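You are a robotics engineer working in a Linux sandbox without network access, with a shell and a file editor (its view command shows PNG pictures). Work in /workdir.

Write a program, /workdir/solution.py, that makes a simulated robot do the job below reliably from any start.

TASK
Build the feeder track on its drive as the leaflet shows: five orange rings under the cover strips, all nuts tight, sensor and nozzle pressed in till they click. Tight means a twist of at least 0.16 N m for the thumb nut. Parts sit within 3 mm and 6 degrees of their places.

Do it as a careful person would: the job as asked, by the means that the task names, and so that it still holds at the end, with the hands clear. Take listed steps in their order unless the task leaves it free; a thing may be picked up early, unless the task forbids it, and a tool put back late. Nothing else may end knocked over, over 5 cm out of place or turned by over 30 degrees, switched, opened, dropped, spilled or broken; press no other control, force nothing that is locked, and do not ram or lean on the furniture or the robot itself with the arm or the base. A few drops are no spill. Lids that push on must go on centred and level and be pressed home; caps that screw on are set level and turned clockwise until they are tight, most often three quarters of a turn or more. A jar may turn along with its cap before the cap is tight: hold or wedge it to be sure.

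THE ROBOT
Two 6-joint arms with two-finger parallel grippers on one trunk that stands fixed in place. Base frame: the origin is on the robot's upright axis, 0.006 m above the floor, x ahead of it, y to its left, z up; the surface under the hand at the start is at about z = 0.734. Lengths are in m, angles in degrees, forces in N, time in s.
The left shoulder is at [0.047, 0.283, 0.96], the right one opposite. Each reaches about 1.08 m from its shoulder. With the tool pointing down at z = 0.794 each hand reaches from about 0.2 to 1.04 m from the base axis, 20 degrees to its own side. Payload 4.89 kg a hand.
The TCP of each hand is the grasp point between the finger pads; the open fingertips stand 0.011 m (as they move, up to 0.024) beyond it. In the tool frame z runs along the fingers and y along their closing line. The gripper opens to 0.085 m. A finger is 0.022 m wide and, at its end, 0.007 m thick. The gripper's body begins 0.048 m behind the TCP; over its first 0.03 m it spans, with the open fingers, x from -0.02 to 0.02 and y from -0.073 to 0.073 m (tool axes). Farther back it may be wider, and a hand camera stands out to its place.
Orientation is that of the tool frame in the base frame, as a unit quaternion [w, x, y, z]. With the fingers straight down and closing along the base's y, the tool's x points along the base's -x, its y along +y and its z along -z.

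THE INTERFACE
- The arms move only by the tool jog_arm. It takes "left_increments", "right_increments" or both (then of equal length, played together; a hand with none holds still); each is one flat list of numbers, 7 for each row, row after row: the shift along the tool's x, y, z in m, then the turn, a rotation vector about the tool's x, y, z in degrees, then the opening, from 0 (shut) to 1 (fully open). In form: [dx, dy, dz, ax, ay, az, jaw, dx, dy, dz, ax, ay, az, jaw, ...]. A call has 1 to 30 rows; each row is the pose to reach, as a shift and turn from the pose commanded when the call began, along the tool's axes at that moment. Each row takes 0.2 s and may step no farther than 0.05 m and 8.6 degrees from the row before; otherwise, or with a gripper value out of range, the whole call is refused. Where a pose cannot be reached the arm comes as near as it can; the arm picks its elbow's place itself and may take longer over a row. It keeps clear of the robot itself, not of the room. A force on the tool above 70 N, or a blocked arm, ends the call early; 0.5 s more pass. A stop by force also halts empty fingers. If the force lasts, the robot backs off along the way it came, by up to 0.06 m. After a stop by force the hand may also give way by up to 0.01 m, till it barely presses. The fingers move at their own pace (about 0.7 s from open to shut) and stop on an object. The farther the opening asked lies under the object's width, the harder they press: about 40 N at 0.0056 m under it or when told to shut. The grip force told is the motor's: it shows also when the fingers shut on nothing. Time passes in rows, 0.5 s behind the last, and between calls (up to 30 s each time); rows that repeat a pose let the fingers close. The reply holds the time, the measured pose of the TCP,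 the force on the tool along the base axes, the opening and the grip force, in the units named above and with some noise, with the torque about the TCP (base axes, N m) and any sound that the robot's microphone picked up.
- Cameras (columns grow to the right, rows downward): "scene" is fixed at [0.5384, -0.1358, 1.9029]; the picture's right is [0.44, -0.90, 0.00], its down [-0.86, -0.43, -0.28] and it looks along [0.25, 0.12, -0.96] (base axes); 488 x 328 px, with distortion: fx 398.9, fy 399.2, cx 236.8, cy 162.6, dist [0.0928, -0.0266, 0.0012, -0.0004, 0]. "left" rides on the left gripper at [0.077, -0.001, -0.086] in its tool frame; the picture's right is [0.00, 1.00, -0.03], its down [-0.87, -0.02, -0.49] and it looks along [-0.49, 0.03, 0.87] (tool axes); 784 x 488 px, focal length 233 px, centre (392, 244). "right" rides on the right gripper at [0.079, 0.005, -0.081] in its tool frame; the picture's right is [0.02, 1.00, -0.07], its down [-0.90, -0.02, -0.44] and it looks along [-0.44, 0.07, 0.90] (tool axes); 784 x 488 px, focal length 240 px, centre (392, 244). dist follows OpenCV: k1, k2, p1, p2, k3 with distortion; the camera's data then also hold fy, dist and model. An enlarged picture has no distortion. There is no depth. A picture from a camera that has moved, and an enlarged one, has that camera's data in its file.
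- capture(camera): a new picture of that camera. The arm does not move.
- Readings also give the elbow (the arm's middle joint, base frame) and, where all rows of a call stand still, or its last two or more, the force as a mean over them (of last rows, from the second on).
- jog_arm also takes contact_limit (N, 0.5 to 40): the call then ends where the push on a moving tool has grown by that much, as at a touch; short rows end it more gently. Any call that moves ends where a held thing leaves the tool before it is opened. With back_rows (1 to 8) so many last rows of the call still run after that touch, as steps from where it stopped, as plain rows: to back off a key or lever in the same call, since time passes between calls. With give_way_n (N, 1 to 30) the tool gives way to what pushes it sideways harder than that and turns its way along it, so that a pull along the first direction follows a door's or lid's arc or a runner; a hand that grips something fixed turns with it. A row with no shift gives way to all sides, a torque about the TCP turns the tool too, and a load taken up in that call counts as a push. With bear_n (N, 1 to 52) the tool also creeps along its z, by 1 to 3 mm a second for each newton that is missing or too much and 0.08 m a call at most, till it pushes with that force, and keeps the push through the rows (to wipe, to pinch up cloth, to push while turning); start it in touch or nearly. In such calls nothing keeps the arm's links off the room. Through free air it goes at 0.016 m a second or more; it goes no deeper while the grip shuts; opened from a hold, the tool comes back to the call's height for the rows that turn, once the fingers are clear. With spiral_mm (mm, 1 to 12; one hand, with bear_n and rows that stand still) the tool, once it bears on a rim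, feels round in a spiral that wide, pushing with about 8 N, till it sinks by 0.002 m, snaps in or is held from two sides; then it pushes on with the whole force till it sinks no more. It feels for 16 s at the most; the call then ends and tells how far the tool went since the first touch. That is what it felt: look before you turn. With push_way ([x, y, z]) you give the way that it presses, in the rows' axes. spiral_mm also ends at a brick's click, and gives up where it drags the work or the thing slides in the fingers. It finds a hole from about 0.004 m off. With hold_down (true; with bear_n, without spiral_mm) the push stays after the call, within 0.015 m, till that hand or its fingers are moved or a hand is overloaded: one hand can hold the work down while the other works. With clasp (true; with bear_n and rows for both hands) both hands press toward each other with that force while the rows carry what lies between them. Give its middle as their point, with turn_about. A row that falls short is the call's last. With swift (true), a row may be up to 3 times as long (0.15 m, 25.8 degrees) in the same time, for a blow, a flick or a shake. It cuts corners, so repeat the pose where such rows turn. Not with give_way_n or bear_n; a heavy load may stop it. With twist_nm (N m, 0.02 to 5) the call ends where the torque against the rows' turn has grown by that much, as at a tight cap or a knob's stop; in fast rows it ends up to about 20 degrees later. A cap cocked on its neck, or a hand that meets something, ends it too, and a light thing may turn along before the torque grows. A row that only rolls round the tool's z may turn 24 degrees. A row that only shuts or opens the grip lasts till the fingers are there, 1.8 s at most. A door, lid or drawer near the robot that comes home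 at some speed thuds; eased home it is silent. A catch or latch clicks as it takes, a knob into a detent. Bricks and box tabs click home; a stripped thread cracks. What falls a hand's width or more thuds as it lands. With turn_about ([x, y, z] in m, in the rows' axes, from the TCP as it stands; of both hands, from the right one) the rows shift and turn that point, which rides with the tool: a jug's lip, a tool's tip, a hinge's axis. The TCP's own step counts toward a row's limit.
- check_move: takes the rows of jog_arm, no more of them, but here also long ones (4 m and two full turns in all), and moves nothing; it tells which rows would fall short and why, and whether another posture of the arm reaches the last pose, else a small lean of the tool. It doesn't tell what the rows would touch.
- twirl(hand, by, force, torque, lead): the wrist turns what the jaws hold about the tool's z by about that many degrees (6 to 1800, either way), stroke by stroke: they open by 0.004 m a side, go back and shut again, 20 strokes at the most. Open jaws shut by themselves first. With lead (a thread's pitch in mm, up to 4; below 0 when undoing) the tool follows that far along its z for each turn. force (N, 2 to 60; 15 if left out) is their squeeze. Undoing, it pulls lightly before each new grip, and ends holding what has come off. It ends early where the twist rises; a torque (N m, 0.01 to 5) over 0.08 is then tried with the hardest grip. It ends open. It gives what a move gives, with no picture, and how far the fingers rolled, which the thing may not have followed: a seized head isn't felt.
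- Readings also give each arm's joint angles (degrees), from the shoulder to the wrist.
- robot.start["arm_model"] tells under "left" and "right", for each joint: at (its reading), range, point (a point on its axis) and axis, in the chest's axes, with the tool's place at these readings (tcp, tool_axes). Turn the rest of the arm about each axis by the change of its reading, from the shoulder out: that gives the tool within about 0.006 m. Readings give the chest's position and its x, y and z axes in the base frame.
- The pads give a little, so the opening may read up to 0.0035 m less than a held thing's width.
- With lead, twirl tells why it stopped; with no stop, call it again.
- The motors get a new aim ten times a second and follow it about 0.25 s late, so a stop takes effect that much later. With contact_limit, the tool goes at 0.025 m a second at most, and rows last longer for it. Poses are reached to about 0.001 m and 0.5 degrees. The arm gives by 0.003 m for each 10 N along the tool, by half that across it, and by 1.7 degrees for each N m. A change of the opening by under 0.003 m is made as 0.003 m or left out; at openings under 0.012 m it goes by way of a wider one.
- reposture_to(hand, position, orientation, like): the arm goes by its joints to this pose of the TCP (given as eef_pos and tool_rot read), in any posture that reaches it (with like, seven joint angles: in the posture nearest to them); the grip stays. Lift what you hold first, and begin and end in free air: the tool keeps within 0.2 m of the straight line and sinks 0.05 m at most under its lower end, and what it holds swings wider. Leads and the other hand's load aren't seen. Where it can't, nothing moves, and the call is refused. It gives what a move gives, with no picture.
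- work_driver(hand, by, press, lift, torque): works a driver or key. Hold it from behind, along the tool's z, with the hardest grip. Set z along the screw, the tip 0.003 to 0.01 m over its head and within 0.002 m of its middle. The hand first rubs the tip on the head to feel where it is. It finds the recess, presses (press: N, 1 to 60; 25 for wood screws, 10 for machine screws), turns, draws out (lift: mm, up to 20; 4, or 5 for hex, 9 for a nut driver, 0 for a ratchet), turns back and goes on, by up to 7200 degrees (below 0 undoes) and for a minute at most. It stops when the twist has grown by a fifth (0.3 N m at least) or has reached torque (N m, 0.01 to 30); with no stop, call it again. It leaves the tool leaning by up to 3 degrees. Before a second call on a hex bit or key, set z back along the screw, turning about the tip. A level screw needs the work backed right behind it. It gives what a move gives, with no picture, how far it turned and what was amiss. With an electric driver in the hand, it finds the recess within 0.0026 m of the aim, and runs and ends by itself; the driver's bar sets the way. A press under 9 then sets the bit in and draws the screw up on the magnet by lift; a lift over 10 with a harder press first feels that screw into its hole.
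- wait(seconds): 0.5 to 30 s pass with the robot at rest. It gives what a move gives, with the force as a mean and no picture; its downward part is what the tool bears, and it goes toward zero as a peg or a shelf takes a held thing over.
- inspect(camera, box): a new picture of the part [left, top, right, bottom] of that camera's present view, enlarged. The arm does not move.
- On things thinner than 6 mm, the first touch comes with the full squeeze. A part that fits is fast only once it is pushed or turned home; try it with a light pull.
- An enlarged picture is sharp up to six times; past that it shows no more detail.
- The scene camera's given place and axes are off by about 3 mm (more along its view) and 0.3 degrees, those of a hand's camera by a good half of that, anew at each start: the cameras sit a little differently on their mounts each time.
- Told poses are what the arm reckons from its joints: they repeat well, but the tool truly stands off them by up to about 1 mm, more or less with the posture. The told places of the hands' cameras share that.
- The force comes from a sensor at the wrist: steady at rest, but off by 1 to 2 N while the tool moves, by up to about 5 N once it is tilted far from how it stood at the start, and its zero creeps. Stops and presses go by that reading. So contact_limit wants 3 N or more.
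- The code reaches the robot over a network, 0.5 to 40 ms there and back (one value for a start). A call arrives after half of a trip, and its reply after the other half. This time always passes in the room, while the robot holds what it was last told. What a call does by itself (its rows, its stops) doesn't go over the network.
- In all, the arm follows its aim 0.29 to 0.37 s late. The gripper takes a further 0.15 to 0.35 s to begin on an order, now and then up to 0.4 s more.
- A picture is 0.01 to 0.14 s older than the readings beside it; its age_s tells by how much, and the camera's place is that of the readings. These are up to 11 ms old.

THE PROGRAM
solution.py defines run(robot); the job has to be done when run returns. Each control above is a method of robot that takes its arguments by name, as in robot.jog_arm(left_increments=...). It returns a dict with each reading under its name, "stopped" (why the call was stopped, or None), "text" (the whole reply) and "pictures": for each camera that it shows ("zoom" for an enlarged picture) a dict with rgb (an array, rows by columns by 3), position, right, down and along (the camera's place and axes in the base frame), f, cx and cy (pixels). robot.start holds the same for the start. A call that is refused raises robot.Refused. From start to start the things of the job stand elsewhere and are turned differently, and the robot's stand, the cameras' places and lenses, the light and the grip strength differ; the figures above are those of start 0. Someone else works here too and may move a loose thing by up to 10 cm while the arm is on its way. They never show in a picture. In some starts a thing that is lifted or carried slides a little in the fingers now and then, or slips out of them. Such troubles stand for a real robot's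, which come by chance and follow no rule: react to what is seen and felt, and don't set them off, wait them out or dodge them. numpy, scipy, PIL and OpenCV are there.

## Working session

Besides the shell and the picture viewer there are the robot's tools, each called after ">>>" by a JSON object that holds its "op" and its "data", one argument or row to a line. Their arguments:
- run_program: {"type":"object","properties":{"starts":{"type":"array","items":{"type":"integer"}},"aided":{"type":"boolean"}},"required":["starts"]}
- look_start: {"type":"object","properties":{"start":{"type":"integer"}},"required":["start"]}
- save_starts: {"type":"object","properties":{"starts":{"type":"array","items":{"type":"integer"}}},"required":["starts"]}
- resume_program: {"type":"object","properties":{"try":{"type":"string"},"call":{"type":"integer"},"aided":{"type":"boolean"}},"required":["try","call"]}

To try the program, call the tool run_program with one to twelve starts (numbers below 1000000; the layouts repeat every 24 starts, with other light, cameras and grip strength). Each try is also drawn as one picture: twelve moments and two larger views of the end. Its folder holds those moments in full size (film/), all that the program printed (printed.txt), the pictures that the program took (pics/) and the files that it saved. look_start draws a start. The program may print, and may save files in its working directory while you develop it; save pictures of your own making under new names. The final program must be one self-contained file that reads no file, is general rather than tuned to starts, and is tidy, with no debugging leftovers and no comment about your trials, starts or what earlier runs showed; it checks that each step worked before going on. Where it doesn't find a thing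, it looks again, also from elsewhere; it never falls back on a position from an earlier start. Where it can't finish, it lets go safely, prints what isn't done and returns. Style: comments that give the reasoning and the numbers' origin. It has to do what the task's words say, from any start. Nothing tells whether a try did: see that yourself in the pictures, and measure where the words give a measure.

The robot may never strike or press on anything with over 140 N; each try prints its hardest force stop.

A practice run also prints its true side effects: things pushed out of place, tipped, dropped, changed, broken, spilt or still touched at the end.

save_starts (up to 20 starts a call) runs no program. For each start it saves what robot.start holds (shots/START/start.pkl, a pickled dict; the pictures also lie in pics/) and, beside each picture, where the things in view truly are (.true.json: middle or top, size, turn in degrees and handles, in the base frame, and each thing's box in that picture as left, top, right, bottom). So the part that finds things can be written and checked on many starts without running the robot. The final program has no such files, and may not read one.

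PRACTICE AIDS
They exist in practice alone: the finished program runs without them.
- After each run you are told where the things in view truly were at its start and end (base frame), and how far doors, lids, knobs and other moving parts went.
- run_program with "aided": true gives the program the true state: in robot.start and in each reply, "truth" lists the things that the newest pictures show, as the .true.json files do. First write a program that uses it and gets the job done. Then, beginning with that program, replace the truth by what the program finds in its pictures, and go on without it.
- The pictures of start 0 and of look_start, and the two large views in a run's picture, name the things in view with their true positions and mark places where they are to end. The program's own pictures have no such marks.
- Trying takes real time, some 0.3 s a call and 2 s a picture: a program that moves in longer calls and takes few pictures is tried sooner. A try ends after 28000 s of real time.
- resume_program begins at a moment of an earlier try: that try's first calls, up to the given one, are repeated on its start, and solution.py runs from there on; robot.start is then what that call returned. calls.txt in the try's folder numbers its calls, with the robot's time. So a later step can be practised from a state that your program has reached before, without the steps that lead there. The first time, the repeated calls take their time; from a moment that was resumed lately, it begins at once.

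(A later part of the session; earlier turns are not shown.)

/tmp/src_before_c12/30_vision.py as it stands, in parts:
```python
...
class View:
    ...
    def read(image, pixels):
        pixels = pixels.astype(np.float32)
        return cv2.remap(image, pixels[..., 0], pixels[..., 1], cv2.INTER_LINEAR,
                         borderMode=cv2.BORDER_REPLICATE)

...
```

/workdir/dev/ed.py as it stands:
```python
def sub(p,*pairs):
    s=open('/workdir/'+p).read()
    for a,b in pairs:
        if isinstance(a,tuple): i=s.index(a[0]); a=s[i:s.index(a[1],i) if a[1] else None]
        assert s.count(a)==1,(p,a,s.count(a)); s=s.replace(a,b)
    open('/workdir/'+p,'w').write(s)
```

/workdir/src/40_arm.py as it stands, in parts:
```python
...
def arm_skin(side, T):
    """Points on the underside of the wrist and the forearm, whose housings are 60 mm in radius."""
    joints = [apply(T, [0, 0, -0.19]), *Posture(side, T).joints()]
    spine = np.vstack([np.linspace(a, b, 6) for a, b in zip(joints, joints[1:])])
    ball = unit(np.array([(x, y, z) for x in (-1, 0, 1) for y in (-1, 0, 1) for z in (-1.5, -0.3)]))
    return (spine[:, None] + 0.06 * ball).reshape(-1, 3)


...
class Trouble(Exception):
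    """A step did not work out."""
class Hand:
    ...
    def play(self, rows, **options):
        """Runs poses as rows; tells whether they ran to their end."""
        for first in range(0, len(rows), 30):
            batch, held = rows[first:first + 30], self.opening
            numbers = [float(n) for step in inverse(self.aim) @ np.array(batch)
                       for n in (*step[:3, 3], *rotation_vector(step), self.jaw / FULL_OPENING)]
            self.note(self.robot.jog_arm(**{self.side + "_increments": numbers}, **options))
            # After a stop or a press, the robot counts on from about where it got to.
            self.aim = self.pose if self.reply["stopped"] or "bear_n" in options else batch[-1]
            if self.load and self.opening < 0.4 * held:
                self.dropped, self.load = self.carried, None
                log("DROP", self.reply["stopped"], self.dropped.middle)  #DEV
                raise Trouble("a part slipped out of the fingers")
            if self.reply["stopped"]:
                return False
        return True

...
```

```bash
cd /workdir && cat dev/plans.py; cat dev/ed.py; grep -l "blocked\|hardest press" runs/0[234]*/replies.txt
```

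```text
exec(open('/workdir/dev/lib.py').read())
def job(a):
    sc=load_state(a if '/' in a else f'/workdir/data/state_{a}.pkl'); txt=f'{a}:'; t0=time.time()
    for st in STEPS[len(sc.built):]:
        k=sc.scale*MM; place=shift(k*np.array(st.place))@turn(Z,st.yaw)
        seat,lift=sc.drive.T@place,k*(st.entry-st.place[2])
        if st.kind=='ring': seat,lift=raised(seat,lift-.8*MM),0
        c=sorted((t for t in sc.loose if t.kind==st.kind),key=lambda t:np.linalg.norm(t.middle-seat[:3,3]))
        if c:
            part=c[0]; part.T=levelled(part); part.T=raised(part.T,max(sc.table-part.corners[:,2].min(),0)); txt+=f' {st.kind[:3]}:'
            for n in range(4):
                p,d=Planner(sc,part,part.T).plan(seat,lift+2*MM,n)
                if not p:
                    for c,goal,(h,s0,s1),way in sorted(sc.shoves(part,lambda s,T:Planner(s,part,T).plan(seat,lift+2*MM,n)[0]),key=lambda o:o[0]):
                        lane=[part.at(between(part.T,goal,share)) for share in np.linspace(0,1.2,9)]
                        for o in way:
                            q=Planner(sc,o,o.T).aside(lane); txt+=f'(move {o.kind} {q and np.round(q.goal[:3,3],2)})'
                            if q: o.T=q.goal
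                        txt+=f'SHOVE{np.round((goal-part.T)[:2,3]/MM)}t{apart(goal,part.T)[1]:.0f}l{angle(s0[:3,2],-Z):.0f}>'; part.T=goal; break
                    else: txt+=f'NONE{np.round(part.middle[:2],2)}'; break
                    continue
                if min(apart(p.take@inverse(p.hold.tool),T)[1] for T in twins(part.kind,part.T))>3 and KINDS[part.kind].period: txt+='~'
                a0,a1=angle(p.take[:3,2],-Z),angle((p.goal@p.hold.tool)[:3,2],-Z)
                txt+=f'{p.hand.side[0]}'+(f'{a0:.0f}/{a1:.0f}' if max(a0,a1)>2 else '')
                if d: break
                txt+='>'; part.T=p.goal
                if not any(abs(angle(part.T[:3,2],Z)-abs(l[1]))<3 for l in KINDS[part.kind].lies):
                    txt+='T'; part.T=resting(part.kind,part.scale,swing(part.T[:3,2],Z)@pose(part.T[:3,:3]),[*part.middle[:2],sc.table]).T
            sc.loose.remove(part)
        else: txt+=f' {st.kind[:3]}:-'
        sc.built.append(Thing(st.kind,sc.scale,place))
    return txt+f' {time.time()-t0:.0f}s'
for l in pmap(job,sys.argv[1:]): print(l,flush=True)
def sub(p,*pairs):
    s=open('/workdir/'+p).read()
    for a,b in pairs:
        if isinstance(a,tuple): i=s.index(a[0]); a=s[i:s.index(a[1],i) if a[1] else None]
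        assert s.count(a)==1,(p,a,s.count(a)); s=s.replace(a,b)
    open('/workdir/'+p,'w').write(s)
runs/044_start114/replies.txt
```

```bash
cd /workdir && cat > /tmp/e.py <<'E'
exec(open('/workdir/dev/ed.py').read())
sub('src/40_arm.py',
('''                raise Trouble("a part slipped out of the fingers")
''','''                raise Trouble("a part slipped out of the fingers")
            if "blocked" in (self.reply["stopped"] or ""):
                raise Trouble(f"something blocks the {self.side} arm")
'''),
('''    """Points on the underside of the wrist and the forearm, whose housings are 60 mm in radius."""''',
 '''    """Points on the underside of the wrist and the forearm, whose housings stand out by up to 60 mm."""'''))
E
python /tmp/e.py; ls data | tr '\n' ' '; A=""; for r in runs/04[234]_*; do A="$A $(ls $r/state_*.pkl | head -1)"; done; timeout 570 python dev/plans.py runs/044_start114/state_0791.pkl $A | sed 's/runs\/04._start//; s/\/state_[0-9]*.pkl//'
```

```text
state_021_start8.pkl state_022_start54.pkl state_022_start58.pkl state_023_start49.pkl state_026_start35.pkl state_036_start12.pkl state_036_start17.pkl state_037_start20.pkl state_037_start21.pkl state_037_start22.pkl state_037_start38.pkl state_037_start40.pkl state_12.pkl state_13.pkl state_14.pkl state_15.pkl state_17.pkl state_18.pkl state_19.pkl state_24.pkl state_25.pkl state_26.pkl state_27.pkl state_28.pkl state_29.pkl state_30.pkl state_31.pkl state_32.pkl state_33.pkl state_34.pkl state_35.pkl survey_0.pkl survey_1.pkl survey_10.pkl survey_11.pkl survey_2.pkl survey_24.pkl survey_25.pkl survey_26.pkl survey_27.pkl survey_28.pkl survey_29.pkl survey_3.pkl survey_30.pkl survey_31.pkl survey_32.pkl survey_33.pkl survey_34.pkl survey_35.pkl survey_4.pkl survey_5.pkl survey_6.pkl survey_7.pkl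 survey_8.pkl survey_9.pkl things_24.pkl things_25.pkl things_26.pkl things_27.pkl things_28.pkl things_29.pkl things_30.pkl things_31.pkl things_32.pkl things_33.pkl things_34.pkl things_35.pkl 114: noz:l39/55 sen:l6/6>r49/45 15s
100: bed:(move rail [0.63 0.18 0.74])(move rail [0.95 0.11 0.74])SHOVE[-90.  -4.]t0l20>l rai:l3/3 rai:l sto:r rin:r rin:r rin:r rin:r rin:r air:r3/3 str:r str:l4/0 nut:r nut:r nut:r nut:r noz:r53/40 sen:r54/40 29s
102: bed:l rai:l rai:l sto:l3/3 rin:r3/3>l rin:r>l rin:r>l rin:r>l rin:r>l air:r16/16>l str:l2/3 str:l5/0 nut:l6/6 nut:r40/40 nut:l6/6 nut:r16/16 noz:l16/12>l53/40 sen:l49/45 45s
104: bed:l rai:l4/0 rai:l sto:r20/20 rin:l rin:l rin:l rin:l9/9 rin:r>l air:l9/9 str:l44/23>Tl str:l nut:l nut:l nut:l nut:l9/9 noz:l39/55 sen:l>l49/45 29s
107: bed:~l25/25 rai:l16/16 rai:l6/3 sto:r6/6 rin:r rin:r rin:r rin:r rin:r air:r6/6 str:l9/9 str:l nut:r nut:r6/6 nut:r nut:r16/16 noz:r4/2>l53/40 sen:r49/45 22s
112: bed:r12/12 rai:r rai:r3/3 sto:r rin:r rin:r3/3 rin:r rin:r rin:r3/3 air:r str:r str:r3/0 nut:r nut:r nut:r nut:r noz:r48/45 sen:r>r49/45 19s
113: bed:(move rail [ 0.73 -0.17  0.75])(move rail [ 0.65 -0.42  0.76])SHOVE[-78. -45.]t0l37>l3/3>r3/3 rai:r rai:r45/0 sto:~r20/20 rin:r rin:r rin:r rin:r rin:r air:r str:r str:r5/0 nut:r nut:r nut:r nut:r noz:r>r53/40 sen:r49/45 56s
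119: bed:(move rail [0.7  0.02 0.74])(move rail [ 0.63 -0.26  0.74])SHOVE[-86.  28.]t0l35>l3/3 rai:r rai:r sto:r rin:r rin:r rin:r rin:r rin:r air:r str:r12/9 str:l nut:r nut:r nut:r nut:r noz:r43/50 sen:r>r54/40 38s
99: bed:(move rail [0.86 0.26 0.75])(move rail [0.83 0.09 0.76])SHOVE[-90.   9.]t0l31>r26/25 rai:r3/3 rai:l>r sto:r rin:r rin:r rin:r rin:r rin:r air:r str:r str:r nut:r12/12 nut:r nut:r nut:r noz:r>l53/40 sen:r49/45 53s
101: bed:l2/0 rai:l5/0 rai:l sto:r rin:r rin:r rin:r rin:r3/3 rin:r9/9 air:r12/12 str:l6/0 str:l nut:r3/3 nut:r9/9 nut:l nut:r3/3 noz:r53/40 sen:r20/1>l49/45 23s
103: bed:l3/3 rai:l9/9 rai:l sto:r2/0 rin:r rin:r rin:r rin:r rin:r air:l str:r3/3 str:l3/3 nut:r nut:r3/3 nut:r nut:r9/9 noz:r38/55 sen:r12/6>r49/45 21s
105: bed:l rai:l9/9 rai:l sto:r rin:r rin:r rin:r rin:r rin:r6/6 air:l str:r2/3 str:l nut:r6/6 nut:l20/20 nut:r nut:r12/12 noz:r53/40 sen:r54/40 16s
106: bed:l rai:l rai:l4/3 sto:l3/3 rin:r>l rin:l12/12 rin:r>l rin:r>l rin:r>l air:l20/20 str:l2/0 str:l2/0 nut:l6/6 nut:l nut:l nut:l6/6 noz:r53/40 sen:l54/40 32s
108: bed:r16/16 rai:r4/3 rai:r5/3 sto:r rin:r rin:r rin:r rin:r rin:r air:r str:r str:r nut:r nut:r nut:r nut:r noz:r>r53/40 sen:r39/55 18s
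96: bed:l rai:l rai:l3/0 sto:r3/3 rin:r rin:r3/3 rin:r rin:r rin:r6/6 air:r30/30 str:l str:l nut:r nut:l nut:l nut:l noz:r53/40 sen:r49/45 19s
97: bed:l rai:l rai:l2/0 sto:r rin:r rin:r rin:r rin:r rin:r air:r str:r str:l7/0 nut:r nut:l nut:r nut:r noz:r43/50 sen:r40/55 17s
98: bed:l rai:l7/3 rai:l sto:r rin:r rin:r rin:r rin:r rin:r air:r12/12 str:r str:l6/0 nut:r16/16 nut:l nut:r nut:r noz:r43/50 sen:r54/40 16s
109: bed:l rai:l rai:l sto:l rin:l rin:l3/3 rin:l12/12 rin:r>l rin:r3/3>l air:r45/6>l39/0 str:l str:l4/0 nut:l nut:l nut:l nut:l25/25 noz:r48/45 sen:l12/6>l54/40 34s
110: bed:l25/25 rai:r rai:r3/3 sto:r rin:r rin:r rin:r rin:r rin:r air:r str:r3/0 str:r3/3 nut:r3/3 nut:r nut:r nut:r noz:r42/45>l40/47>l53/40 sen:r54/40 19s
111: bed:l rai:l2/0 rai:l4/0 sto:r rin:r rin:r rin:r rin:r rin:r3/3 air:l str:l str:l nut:l16/16 nut:l nut:r nut:r noz:r2/2>r53/40 sen:r10/1>r54/40 23s
114: bed:l rai:l3/3 rai:l3/0 sto:r rin:r rin:r rin:r rin:r6/6 rin:r>l air:r9/9 str:l str:l nut:l6/6 nut:l nut:r25/25 nut:r6/6 noz:l39/55 sen:l6/6>r49/45 22s
115: bed:l rai:l3/3 rai:l sto:r3/3 rin:r rin:r rin:r rin:r3/3 rin:r9/9 air:l str:l8/6 str:l nut:NONE[ 0.91 -0.02] nut:r25/25 nut:r nut:r3/3 noz:r43/50 sen:r54/40 40s
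116: bed:l rai:l9/9 rai:l3/0 sto:r16/16 rin:r rin:r rin:r rin:r rin:r air:r str:l9/9 str:r nut:r nut:r nut:r nut:r noz:r>l53/40 sen:r39/55 18s
117: bed:l2/3 rai:l5/3 rai:l6/0 sto:r12/12 rin:r rin:r rin:r rin:r rin:r6/6 air:r6/6 str:l3/6 str:l nut:r20/20 nut:r6/6 nut:r16/16 nut:r3/3 noz:l53/40 sen:r54/40 15s
118: bed:l6/6 rai:l16/16 rai:l4/3 sto:r rin:r rin:r rin:r rin:r rin:r air:r str:r str:r nut:r nut:r nut:r nut:r noz:r53/40 sen:r49/45 14s
```

```bash
cd /workdir && cat src/10_geometry.py src/20_shapes.py src/25_parts.py
```

```text
import collections
import copy
import functools
import itertools

import cv2
import numpy as np
from scipy import ndimage
from scipy.spatial.transform import Rotation

MM = 0.001
X, Y, Z = np.eye(3)


# ----------------------------------------------------------------------------------------------
# Poses: 4 x 4 matrices; lengths in m, angles in degrees
# ----------------------------------------------------------------------------------------------

def pose(rotation=np.eye(3), place=(0, 0, 0)):
    T = np.eye(4)
    T[:3, :3], T[:3, 3] = rotation, place
    return T


def shift(*place):
    return pose(place=np.ravel(place))


def turn(axis, degrees):
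    x, y, z = axis
    K = np.array([[0, -z, y], [z, 0, -x], [-y, x, 0]])
    a = np.radians(degrees)
    return pose(np.eye(3) + np.sin(a) * K + (1 - np.cos(a)) * K @ K)


def inverse(T):
    return pose(T[:3, :3].T, -T[:3, :3].T @ T[:3, 3])


def apply(T, points):
    return np.asarray(points) @ T[:3, :3].T + T[:3, 3]


def unit(v):
    return v / np.maximum(np.linalg.norm(v, axis=-1, keepdims=True), 1e-12)


def dot(a, b):
    return (a * b).sum(-1)


def angle(a, b):
    return float(np.degrees(np.arccos(np.clip(unit(a) @ unit(b), -1, 1))))


def heading(v):
    return float(np.degrees(np.arctan2(v[1], v[0])))


def wrap(degrees):
    return (degrees + 180) % 360 - 180


def rotation_vector(T):
    return Rotation.from_matrix(T[:3, :3]).as_rotvec(degrees=True)


def rotation_by(vector):
    size = np.linalg.norm(vector)
    return turn(unit(np.asarray(vector, float)), size)


def apart(A, B):
    """Distance and angle between two poses."""
    cosine = (np.trace(A[:3, :3].T @ B[:3, :3]) - 1) / 2
    return np.linalg.norm(A[:3, 3] - B[:3, 3]), np.degrees(np.arccos(np.clip(cosine, -1, 1)))


def between(A, B, share):
    T = A @ rotation_by(share * rotation_vector(inverse(A) @ B))
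    T[:3, 3] = A[:3, 3] + share * (B[:3, 3] - A[:3, 3])
    return T


def swing(a, b):
    """The shortest turn that takes direction a to direction b."""
    axis = np.cross(a, b)
    if np.linalg.norm(axis) < 1e-9:
        axis = np.cross(a, X if abs(a[0]) < 0.9 else Y)
    return turn(unit(axis), angle(a, b))


def about(point, rotation):
    return shift(point) @ rotation @ shift(-np.asarray(point))


def raised(T, height):
    return shift(0, 0, height) @ T


# ----------------------------------------------------------------------------------------------
# Shapes: stacks of prisms and cylinders along z, and the edges that a camera sees of them
# ----------------------------------------------------------------------------------------------

class Prism:
    """A convex outline (anticlockwise) drawn out from z0 to z1."""

    def __init__(self, outline, z0, z1, is_round=False):
        self.outline, self.z0, self.z1, self.is_round = np.array(outline, float), z0, z1, is_round
        self.sides = np.roll(self.outline, -1, 0) - self.outline
        self.normals = unit(np.c_[self.sides[:, 1], -self.sides[:, 0]])
        self.middle = self.outline.mean(0)
        self.corners = np.array([[x, y, z] for z in (z0, z1) for x, y in self.outline])
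        self.planes = np.vstack([np.c_[self.normals, np.zeros(len(self.normals))], Z, -Z])
        self.offsets = np.r_[(self.normals * self.outline).sum(1), z1, -z0]
        counts = [1 if is_round else self.samples(np.linalg.norm(s)) for s in self.sides]
        self.side_of = np.repeat(np.arange(len(counts)), counts)
        share = np.concatenate([self.spread(n) for n in counts])
        self.rim = self.outline[self.side_of] + share[:, None] * self.sides[self.side_of]

    @staticmethod
    def samples(length):
        return int(np.clip(length / (2.1 * MM), 3, 32))

    @staticmethod
    def spread(count):
        return 0.04 + 0.92 * (np.arange(count) + 0.5) / count

    def moved(self, T):
        return Prism(self.outline @ T[:2, :2].T + T[:2, 3], self.z0 + T[2, 3], self.z1 + T[2, 3], self.is_round)

    def edges(self, eye):
        """Points on all edges, their directions, and how many of their two faces the eye sees."""
        facing = self.planes @ eye > self.offsets
        along = np.c_[unit(self.sides)[self.side_of], np.zeros(len(self.rim))]
        points = [np.c_[self.rim, np.full(len(self.rim), z)] for z in (self.z1, self.z0)]
        directions = [along, along]
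        faces = [facing[self.side_of].astype(int) + cap for cap in facing[-2:]]
        if self.is_round:
            radius = np.linalg.norm(self.rim[0] - self.middle)
            to_eye = eye[:2] - self.middle
            cosine = radius / max(np.linalg.norm(to_eye), 1e-9)
            a = np.arctan2(to_eye[1], to_eye[0]) + np.arccos(min(cosine, 1)) * np.array([-1, 1])
            posts, seen = self.middle + radius * np.c_[np.cos(a), np.sin(a)], [cosine < 1] * 2
        else:
            posts, seen = self.outline, facing[:-2].astype(int) + np.roll(facing[:-2], 1)
        zs = self.z0 + (self.z1 - self.z0) * self.spread(self.samples(self.z1 - self.z0))
        points.append(np.c_[np.repeat(posts, len(zs), 0), np.tile(zs, len(posts))])
        directions.append(np.tile(Z, (len(points[-1]), 1)))
        faces.append(np.repeat(seen, len(zs)))
        return np.vstack(points), np.vstack(directions), np.concatenate(faces)

    def depth(self, points):
        """How far points lie outside (below 0: inside)."""
        return (points @ self.planes.T - self.offsets).max(-1)

    def hides(self, points, eye, skin=0.15 * MM):
        room = self.offsets - skin - points @ self.planes.T
        rate = (eye - points) @ self.planes.T
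        cut = room / np.where(np.abs(rate) < 1e-12, 1e-12, rate)
        enters = np.where(rate < 0, cut, 0).max(1)
        leaves = np.where(rate >= 0, cut, 1).min(1)
        return np.maximum(enters, 0) < np.minimum(leaves, 1)


def box(length, width, z0, z1, x=0.0, y=0.0):
    corners = np.array([[-1, -1], [1, -1], [1, 1], [-1, 1]]) * [length / 2, width / 2]
    return Prism(corners + [x, y], z0, z1)


def disc(diameter, z0, z1, x=0.0, y=0.0):
    count = 20 if diameter < 9 * MM else 40
    a = np.arange(count) * 2 * np.pi / count
    radius = diameter / 2 / np.cos(np.pi / count)
    return Prism(radius * np.c_[np.cos(a), np.sin(a)] + [x, y], z0, z1, is_round=True)


class Shape:
    def __init__(self, solids, holes=()):
        self.solids, self.holes = list(solids), list(holes)
        self.corners = np.vstack([s.corners for s in self.solids])
        self.low, self.high = self.corners.min(0), self.corners.max(0)
        self.middle, self.size = (self.low + self.high) / 2, self.high - self.low
        self.is_long = self.size[0] > 0.1
        volumes = [cv2.contourArea(np.float32(s.outline)) * (s.z1 - s.z0) for s in self.solids]
        self.centroid = np.average([s.corners.mean(0) for s in self.solids], 0, volumes)
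        self.skin = np.vstack([self.corners] + [np.c_[s.rim, np.full(len(s.rim), z)]
                                                for s in self.solids for z in (s.z0, s.z1)])

    def edges(self, eye):
        """The edge points in plain sight of the eye, and their directions (shape's frame)."""
        points, directions = [], []
        for solid in self.solids:
            p, d, faces = solid.edges(eye)
            seen = faces > 0
            for other in self.solids:
                if other is not solid and seen.any():
                    seen[seen] = ~other.hides(p[seen], eye)
            points.append(p[seen])
            directions.append(d[seen])
        for hole in self.holes:
            p, d, _ = hole.edges(eye)
            n = len(hole.rim)
            mouth = slice(0, n) if eye[2] > hole.z1 else slice(n, 2 * n)
            p, d = p[mouth], d[mouth]
            seen = np.full(n, abs(unit(eye - p[0])[2]) > 0.25)
            for solid in self.solids:
                seen &= ~solid.hides(p, eye)
            points.append(p[seen])
            directions.append(d[seen])
        return np.vstack(points), np.vstack(directions)


# ----------------------------------------------------------------------------------------------
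# The kit. Sizes are in mm, measured in close pictures from several sides; the whole kit comes
# some percent larger or smaller, which the drive and the bed tell.
# ----------------------------------------------------------------------------------------------

STUDS = [(x, y) for y in (23.1, -23.1) for x in (50, -50)]
SOCKET_X = 94           # the bed's square sockets; STOP is at +x, AIR at -x
STUD_HEIGHT, DRIVE_HEIGHT = 30.5, 78

# For each kind: how many there are; its colour and the share of its outline that has it at least;
# how well a true match scores; after how many degrees round z it looks the same (0: round); and
# the ways it can lie, as turns away from upright.
Kind = collections.namedtuple("Kind", "count colour share likeness period lies")
UPRIGHT, ON_SIDE, UPSIDE_DOWN = (X, 0), (X, 90), (X, 180)
KINDS = {
    "bed": Kind(1, "grey", 0.8, 0.9, 180, [UPRIGHT]),
    "rail": Kind(2, "green", 0.7, 0.9, 180, [UPRIGHT, ON_SIDE]),
    "holder": Kind(1, "grey", 0.7, 0.85, 180, [UPRIGHT, ON_SIDE]),
    "strip": Kind(2, "grey", 0.8, 0.85, 360, [UPRIGHT, (X, 133), (X, -90)]),
    "big rack": Kind(1, "wood", 0.45, 0.8, 180, [UPRIGHT]),
    "ring rack": Kind(1, "wood", 0.45, 0.7, 180, [UPRIGHT]),
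    "stop": Kind(1, "red", 0.6, 0.85, 180, [UPRIGHT, ON_SIDE, (Y, 90), (X, 39), UPSIDE_DOWN]),
    "air": Kind(1, "blue", 0.6, 0.85, 180, [UPRIGHT, ON_SIDE, (Y, 90), (X, 39), UPSIDE_DOWN]),
    "ring": Kind(5, "orange", 0.25, 0.93, 0, [UPRIGHT, UPSIDE_DOWN]),
    "nut": Kind(4, "brass", 0.45, 0.93, 0, [UPRIGHT, ON_SIDE, (X, 51), UPSIDE_DOWN]),
    "nozzle": Kind(1, "brass", 0.3, 0.74, 0, [UPRIGHT, (X, 93), UPSIDE_DOWN]),
    "sensor": Kind(1, "dark", 0.35, 0.76, 0, [UPRIGHT, (X, 94), UPSIDE_DOWN]),
}


@functools.lru_cache(None)
def kit_shape(kind, scale, stretch=1):
    """A thing's shape. Parts stand on z = 0 as built in; the drive has its top there."""
    k = scale * MM

    def slab(*sizes):
        return box(*np.multiply(sizes, k))

    def rod(*sizes):
        return disc(*np.multiply(sizes, k))

    def block(bore):
        return [slab(19.8, 31.7, 8, 30), slab(11.8, 11.8, 0.3, 8)], [rod(bore, 15, 30)]

    def rack(length, width, batten, aside, short):      # its height is the same at any size
        length, board, top = length * stretch, 6 / scale, 13.7 / scale
        return [slab(length, width, 0, board)] + [slab(length - short, batten, board, top, 0, y)
                                                  for y in (-aside, aside)], []

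    return Shape(*{
        "drive": lambda: ([slab(167.5, 53.9, -11, 0), slab(223.2, 91.2, -DRIVE_HEIGHT, -70.5)]
                          + [rod(5, 0, STUD_HEIGHT, x, y) for x, y in STUDS], []),
        "drive body": lambda: ([slab(180, 52, -70, -11)], []),
        "whole track": lambda: ([slab(238, 76, 0, 42)], []),      # with some 4 mm to spare
        "bed": lambda: ([slab(229.5, 59, 0, 8)],
                        [rod(5.8, 0, 8, x, y) for x, y in STUDS]
                        + [slab(12.6, 12.6, 0, 8, x) for x in (-SOCKET_X, SOCKET_X)]),
        "rail": lambda: ([slab(215.5, 12.8, 0, 9)], [rod(5.8, 0, 9, x) for x in (-50, 50)]),
        "strip": lambda: ([slab(159.4, 16.8, 0, 3), slab(27.8, 2.8, 3, 17.8, 0, 7)],
                          [rod(5.8, 0, 3, x, 2) for x in (-50, 50)]),
        "stop": lambda: block(12.3),
        "air": lambda: block(8.3),
        "ring": lambda: ([rod(31.9, 0, 4.5), rod(29.5, 4.5, 6.9)], [rod(22.8, 0, 6.9)]),
        "nut": lambda: ([rod(21.6, 6, 16.6), rod(11.8, 0, 6)], [rod(5.5, 0, 16.6)]),
        "sensor": lambda: ([rod(11.8, 0.3, 14), rod(17.8, 14, 19), rod(13.8, 19, 37.9),
                            rod(9, 37.9, 42.7)], []),
        "nozzle": lambda: ([rod(7.9, 0.4, 14), rod(17, 14, 22), rod(13.8, 22, 35.8),
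                            rod(12, 35.8, 38.7)], []),
        "holder": lambda: ([slab(220, 48, 0, 18)], []),
        "big rack": lambda: rack(278, 191, 9.5, 28.8, 0),
        "ring rack": lambda: rack(254, 48, 5, 8, 12),
        # The leaflet leans back at 62 degrees from its foot at y = 0: steps that enclose it.
        "leaflet": lambda: ([slab(426, 300 - 20 * n, 0, 20 * n + 25, 0, 146) for n in range(14)], []),
    }[kind]())


# A step of the leaflet: the part, its place and turn on the drive, the height at which its foot
# meets what guides it, and the block that it goes into, if any.
Step = collections.namedtuple("Step", "name kind place yaw entry guide", defaults=[None])
STEPS = [
    Step("bed", "bed", (0, 0, 0), 0, STUD_HEIGHT),
    Step("rail 1", "rail", (0, 23.1, 8), 0, STUD_HEIGHT),
    Step("rail 2", "rail", (0, -23.1, 8), 0, STUD_HEIGHT),
    Step("stop block", "stop", (SOCKET_X, 0, 0), 0, 9),
    # The rings' places are 66, 33, ... -66. Spread a little, each has more room to drop in.
    *(Step(f"ring {n + 1}", "ring", (67 - 33.3 * n, 0, 8), 0, 17) for n in range(5)),
    Step("air block", "air", (-SOCKET_X, 0, 0), 0, 9),
    Step("cover strip 1", "strip", (0, 21.1, 17), 0, STUD_HEIGHT),
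    Step("cover strip 2", "strip", (0, -21.1, 17), 180, STUD_HEIGHT),
    *(Step(f"thumb nut {n + 1}", "nut", (x, y, 20), 0, STUD_HEIGHT) for n, (x, y) in enumerate(STUDS)),
    Step("nozzle", "nozzle", (-SOCKET_X, 0, 16), 0, 30, "air"),
    Step("sensor", "sensor", (SOCKET_X, 0, 16), 0, 30, "stop"),
]
COVERED_BY = {"bed": "rail", "rail": "strip", "ring": "strip", "strip": "nut", "stop": "sensor", "air": "nozzle"}
```

```bash
cd /workdir && cat src/30_vision.py | grep -v '#DEV'
```

```text
# ----------------------------------------------------------------------------------------------
# The gripper's shape, and pictures
# ----------------------------------------------------------------------------------------------

FULL_OPENING = 0.085


def fingertip(opening):
    """How far the tips stand beyond the TCP: they swing on a 57 mm link, 11 mm out when open."""
    return 0.011 + np.sqrt(0.0571 ** 2 - (opening / 2 - 0.0054) ** 2) - 0.0434


def knuckle(opening):
    """y and z of the outer knuckle's end, which swings with the link: the shut hand's widest place."""
    swung = np.radians(33.7) - np.arcsin((opening / 2 - 0.0054) / 0.0571)
    return 0.037 + 0.0317 * np.cos(swung), -0.0835 + 0.0317 * np.sin(swung)


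def gripper_pieces(opening):
    """Convex pieces of the hand as (half width along x, outline in y and z of the tool)."""
    y, z, (wide, back) = opening / 2, fingertip(opening), knuckle(opening)
    finger = [
        (0.011, [(y, z), (y, z - 0.038), (y + 0.0075, z - 0.038), (y + 0.0075, z)]),
        (0.008, [(y + 0.007, z - 0.004), (y + 0.007, z - 0.040), (y + 0.015, z - 0.040),
                 (y + 0.015, z - 0.013), (y + 0.012, z - 0.004)]),
        (0.0195, [(y + 0.002, z - 0.043), (0.006, -0.076), (0.020, -0.083), (y + 0.015, z - 0.053),
                  (y + 0.013, z - 0.045), (y + 0.007, z - 0.042)]),
        (0.014, [(y + 0.008, z - 0.044), (0.030, -0.090), (wide - 0.003, back - 0.006), (wide, back),
                 (wide - 0.001, back + 0.004), (y + 0.031, z - 0.049), (y + 0.026, z - 0.045)])]
    mirrored = [(half, [(-a, b) for a, b in outline[::-1]]) for half, outline in finger]
    palm = [(0.018, [(-0.020, -0.048), (-0.040, -0.075), (0.040, -0.075), (0.020, -0.048)]),
            (0.035, [(-0.020, -0.061), (-0.043, -0.150), (0.043, -0.150), (0.020, -0.061)])]
    return finger + mirrored + palm


class View:
    """A picture with its camera's pose and, for a hand camera, the tool's pose and the hand."""

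    def __init__(self, picture, camera, tool=None, hand=None):
        self.rgb = np.ascontiguousarray(picture["rgb"][..., :3], np.uint8)
        self.f, self.centre = picture["f"], np.array([picture["cx"], picture["cy"]]) - 0.5
        self.size = np.array(self.rgb.shape[1::-1])
        self.camera, self.tool, self.hand = camera, tool, hand
        # The root evens out contrast between the dark and the bright parts of a picture.
        self.tone = cv2.GaussianBlur(np.sqrt(self.rgb.astype(np.float32) + 10) * 22, (0, 0), 0.8)
        self.hidden = np.zeros(self.rgb.shape[:2], np.uint8)
        if tool is not None:
            for half, outline in gripper_pieces(hand.opening):
                corners = [(x, y, max(z, -0.085)) for x in (-half, half) for y, z in outline]
                self.paint(self.hidden, apply(tool, corners))
            self.hidden = self.grown(self.hidden, 1.2 * MM * self.f / 0.11 + 1)

    @property
    def eye(self):
        return self.camera[:3, 3]

    def shade(self, colour, where=...):
        """How well the pixels suit a colour (0..1), with the grey table as the white point."""
        rgb = np.float32(cv2.GaussianBlur(self.rgb, (0, 0), 1)[where])
        if not rgb.size:
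            return np.zeros(0)
        hsv = cv2.cvtColor(rgb.reshape(1, -1, 3) / np.float32(self.hand.grey), cv2.COLOR_RGB2HSV).reshape(rgb.shape)
        hue, saturation, value = hsv[..., 0] - 360 * (hsv[..., 0] > 300), hsv[..., 1], hsv[..., 2]

        def band(values, *corners):
            return np.interp(values, corners, [0, 1, 1, 0][:len(corners)]).astype(np.float32)

        return {"red": lambda: band(hue, -30, -18, 9, 16) * band(saturation, 0.25, 0.45),
                # Where red is at the top of the camera's range, orange comes out pale yellow.
                "orange": lambda: np.maximum(band(hue, 8, 16, 32, 40) * band(saturation, 0.35, 0.75),
                                             band(hue, 8, 16, 62, 70) * band(saturation, 0.2, 0.6)
                                             * band(rgb[..., 0], 245, 252)),
                "wood": lambda: band(hue, 10, 18, 40, 50) * band(saturation, 0.12, 0.28),
                "brass": lambda: (band(hue, 29, 38, 60, 72) * band(saturation + (hue - 38) / 50, 0.3, 0.6)
                                  * band(saturation, 0.1, 0.22)),
                "green": lambda: band(hue, 120, 140, 175, 190) * band(saturation, 0.12, 0.28),
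                "blue": lambda: band(hue, 190, 205, 235, 250) * band(saturation, 0.25, 0.45),
                "grey": lambda: 1 - band(saturation, 0.15, 0.3),
                "pale": lambda: (1 - band(saturation, 0.2, 0.35)) * band(value, 1.1, 1.35),
                "dark": lambda: (1 - band(saturation, 0.25, 0.45)) * (1 - band(value, 0.45, 0.85))}[colour]()

    def from_tool(self):
        """The same view with the tool's frame for a base frame."""
        view = copy.copy(self)
        view.camera = inverse(self.tool) @ self.camera
        return view

    @staticmethod
    def grown(mask, pixels):
        size = 2 * int(round(pixels)) + 1
        return cv2.dilate(mask, cv2.getStructuringElement(cv2.MORPH_ELLIPSE, (size, size)))

    def project(self, points):
        local = (points - self.eye) @ self.camera[:3, :3]
        return self.f * local[..., :2] / np.maximum(local[..., 2:], 0.005) + self.centre

    def rays(self, pixels):
        flat = (np.asarray(pixels, float) - self.centre) / self.f
        return unit(flat @ self.camera[:3, :2].T + self.camera[:3, 2])

    def at_height(self, pixels, z):
        rays = self.rays(pixels)
        return self.eye + rays * (z - self.eye[2]) / np.minimum(rays[..., 2:], -1e-3)

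    def pixel_size(self, point):
        return max((point - self.eye) @ self.camera[:3, 2], 0.01) / self.f

    def paint(self, mask, corners):
        hull = cv2.convexHull(np.round(8 * self.project(corners)).astype(np.int32))
        cv2.fillConvexPoly(mask, hull, 1, shift=3)

    def silhouette(self, outlines):
        mask = np.zeros_like(self.hidden)
        for corners in outlines:
            self.paint(mask, corners)
        return mask

    def shows(self, pixels, border=3):
        inside = ((pixels >= border) & (pixels <= self.size - 1 - border)).all(-1)
        at = np.clip(np.round(pixels).astype(int), 0, self.size - 1)
        return inside & (self.hidden[at[..., 1], at[..., 0]] == 0)

    @staticmethod
    def read(image, pixels):
        pixels = pixels.astype(np.float32)
        return cv2.remap(image, pixels[..., 0], pixels[..., 1], cv2.INTER_LINEAR,
                         borderMode=cv2.BORDER_REPLICATE)

    def step_finder(self, corners):
        """For quick searches in a box: a function that tells the clarity of the colour steps
        within about a millimetre of edge points."""
        shrink, pixels = int(np.ceil(0.6 * MM / self.pixel_size(corners.mean(0)))), self.project(corners)
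        low = np.clip(pixels.min(0) - 15, 0, self.size - 30).astype(int)
        high = np.clip(pixels.max(0) + 15, low + 30, self.size).astype(int)
        tone = cv2.blur(self.tone[low[1]:high[1], low[0]:high[0]], (shrink, shrink))
        steps = colour_steps(tone[::shrink, ::shrink])
        maps = np.array([cv2.blur(cv2.dilate(steps_toward(steps, degrees), None), (3, 3))
                         for degrees in range(0, 180, 15)])

        def clarity(points, normals):
            ways = np.round(np.degrees(np.arctan2(normals[:, 1], normals[:, 0])) / 15).astype(int) % 12
            at = ((np.clip(self.project(points) + shrink / 2, low, high - 1) - low) / shrink).astype(int)
            return maps[ways, at[..., 1], at[..., 0]]

        return clarity

    def contrast(self, pixels, normals, reach):
        """Strength of the colour step across each edge point, for offsets -reach .. reach."""
        steps = np.arange(-reach - 1, reach + 2)
        line = pixels[:, None] + steps[None, :, None] * normals[:, None]
        aside = 1.5 * normals[:, None, ::-1] * [1, -1]
        left, middle, right = (self.read(self.tone, line + k * aside) for k in (-1, 0, 1))
        mean = (left + middle + right) / 3
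        across = np.linalg.norm(mean[:, 2:] - mean[:, :-2], axis=-1) / 2
        along = np.linalg.norm(right - left, axis=-1)[:, 1:-1] / 3
        return np.maximum(across - along, 0) * self.shows(line[:, 1:-1], 1)


# ----------------------------------------------------------------------------------------------
# Fitting a shape's edges to pictures
# ----------------------------------------------------------------------------------------------

FAINT_EDGE = 2.5    # grey levels a pixel: just above the grain
CLEAR_EDGE = 8.0


def edges_in(view, shape, T, blockers=()):
    """Edge points of a posed shape that a view shows: base frame, pixels and pixel normals."""
    points, directions = shape.edges(apply(np.linalg.inv(T), view.eye))
    points, directions = apply(T, points), directions @ T[:3, :3].T
    pixels = view.project(points)
    along = view.project(points + 1e-5 * directions) - pixels
    seen = view.shows(pixels)
    seen &= np.abs((unit(points - view.eye) * directions).sum(1)) < 0.97
    for other in blockers:
        back = inverse(other.T)
        for solid in other.shape.solids:
            seen &= ~solid.hides(apply(back, points), apply(back, view.eye), -0.3 * MM)
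    return points[seen], pixels[seen], unit(along[seen, ::-1] * [1, -1])


def nearest_steps(view, pixels, normals, reach):
    """For each edge point the offset to the likeliest colour step, and how clear that is (0..1)."""
    n = int(np.ceil(reach)) + 1
    strength = view.contrast(pixels, normals, n)
    before, here, after = strength[:, :-2], strength[:, 1:-1], strength[:, 2:]
    offsets = np.arange(-n + 1, n)
    peaks = (here >= before) & (here > after) & (here > FAINT_EDGE) & (before > 0) & (after > 0)
    merit = peaks * np.sqrt(here) * np.exp(-(offsets / reach) ** 2)
    rows, best = np.arange(len(pixels)), merit.argmax(1)
    a, b, c = before[rows, best], here[rows, best], after[rows, best]
    offset = offsets[best] + 0.5 * (a - c) / np.minimum(a - 2 * b + c, -1e-6) * peaks[rows, best]
    return offset, peaks[rows, best] * np.minimum(b / CLEAR_EDGE, 1)


def settle_edges(edges_of, views, x, sigmas, reaches):
    """Gauss-Newton on the distances between model edges and colour steps, searching ever nearer.

    edges_of(view, x) gives pixels, normals and the pixels' change along the normals with x.
    x starts from and is held to its given value by sigmas."""
    start, prior = x.copy(), 1 / np.square(sigmas)
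    for reach in reaches:
        matrix, right = np.diag(prior), prior * (start - x)
        for view in views:
            pixels, normals, slopes, pixel = edges_of(view, x)
            if len(pixels) < 3:
                continue
            span = max(reach * MM / pixel, 1.5)
            offsets, weights = nearest_steps(view, pixels, normals, span)
            # Neighbouring points share their errors, so each counts as good to 0.4 mm only.
            weights = weights / (1 + (2 * offsets / span) ** 2) ** 2 / (1 + (0.4 * MM / pixel) ** 2)
            matrix += slopes.T @ (slopes * weights[:, None])
            right += slopes.T @ (offsets * weights)
        x = x + np.linalg.solve(matrix, right)
    return x


def pad_edges():
    """Edges of the open pads (22 x 37.5 mm: 1.5 mm of rubber on 5 mm of metal), tool frame."""
    points, directions = [], []
    y, z = 42.65, 11.0
    lines = [((11, y + 1.5, z - 35), (11, y + 1.5, z - 6)),
             ((11, y + 6.5, z - 35), (11, y + 6.5, z - 12)),
             ((11, y + 2, z - 37.5), (11, y + 6, z - 37.5)),
             ((-6, y, z), (6, y, z)),
             ((-11, y, z - 35), (-11, y, z - 6))]
    for (a, b), side in itertools.product(lines, (-1, 1)):
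        line = np.linspace(a, b, 20) * [MM, side * MM, MM]
        points.append(line)
        directions.append(np.tile(unit(line[-1] - line[0]), (20, 1)))
    return np.vstack(points), np.vstack(directions)


def true_mount(pictures, told):
    """A hand camera is told up to 4 mm off; its own fingers in the pictures show where it sits."""
    points, directions = pad_edges()

    def mount(x):
        return told @ shift(x[:3] * MM) @ rotation_by(x[3:])

    def edges_of(view, x):
        def seen(x, points):
            view.camera = mount(x)
            return view.project(points)
        pixels = seen(x, points)
        normals = unit((seen(x, points + 1e-5 * directions) - pixels)[:, ::-1] * [1, -1])
        slopes = [((seen(x + d, points) - pixels) * normals).sum(1) / 1e-3 for d in 1e-3 * np.eye(6)]
        return pixels, normals, np.transpose(slopes), 0.11 / view.f

    # The pads' edges lie close together, so a coarse search over the camera's place comes first.
    views = [View(picture, told) for picture in pictures]
    trials = np.mgrid[-6:6.1:0.5, -6:7.1:0.5, -11:11.1:1].reshape(3, -1).T
    local = apply(inverse(told), points) - trials[:, None] * MM
    merit = 0
    for view in views:
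        normals = edges_of(view, np.zeros(6))[1]
        pixels = view.f * local[..., :2] / local[..., 2:] + view.centre
        soft = cv2.GaussianBlur(view.tone.mean(-1), (0, 0), 2.5)
        slope = sum(view.read(slopes, pixels) * n for slopes, n in zip(np.gradient(soft)[::-1], normals.T))
        merit = merit + np.minimum(np.abs(slope), 4).sum(1)
    x = settle_edges(edges_of, views, np.r_[trials[np.argmax(merit)], 0, 0, 0],
                     [2, 2, 3, 0.15, 0.15, 0.15], (1, 0.8, 0.6, 0.4, 0.3, 0.3))
    return mount(x)


def fit(shape, T, views, reaches, sigmas=(10, 10, 10, 10, 10, 10), frame=np.eye(3), blockers=(),
        size_sigma=1e-4):
    """Refines a pose. sigmas: how far it may be off, in mm and degrees along the frame's axes.

    With size_sigma (percent) the size is fitted too; the pose's axes then have that length."""
    middle = apply(T, shape.middle)

    def posed(x):
        change = rotation_by(frame @ x[3:6]) @ pose(np.eye(3) * (1 + x[6] / 100))
        return shift(frame @ x[:3] * MM) @ about(middle, change) @ T

    def edges_of(view, x):
        points, pixels, normals = edges_in(view, shape, posed(x), blockers)
        axes = view.camera[:3, :3]
        outward = (normals * (pixels - view.centre)).sum(1, keepdims=True) / view.f
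        pull = (normals @ axes[:, :2].T - outward * axes[:, 2]) * view.f
        pull /= (points - view.eye) @ axes[:, 2:]
        lever = points - middle - frame @ x[:3] * MM
        slopes = np.c_[pull @ frame * MM, np.radians(np.cross(lever, pull) @ frame),
                       (lever * pull).sum(1) / 100]
        return pixels, normals, slopes, view.pixel_size(middle)

    return posed(settle_edges(edges_of, views, np.zeros(7), [*sigmas, size_sigma], reaches))


def edge_score(shape, T, views, tolerance, blockers=()):
    """The share of a posed shape's edges that have a colour step within the tolerance (mm)."""
    found, count = 0.0, 0
    for view in views:
        _, pixels, normals = edges_in(view, shape, T, blockers)
        if len(pixels):
            span = max(tolerance * MM / view.pixel_size(T[:3, 3]), 1.3)
            n = int(np.ceil(span))
            clear = np.clip((view.contrast(pixels, normals, n) - 0.6 * FAINT_EDGE) / CLEAR_EDGE, 0, 1)
            found += (clear * np.exp(-0.5 * (np.arange(-n, n + 1) / span) ** 2)).max(1).sum()
            count += len(pixels)
    return found / (count + 15)
```

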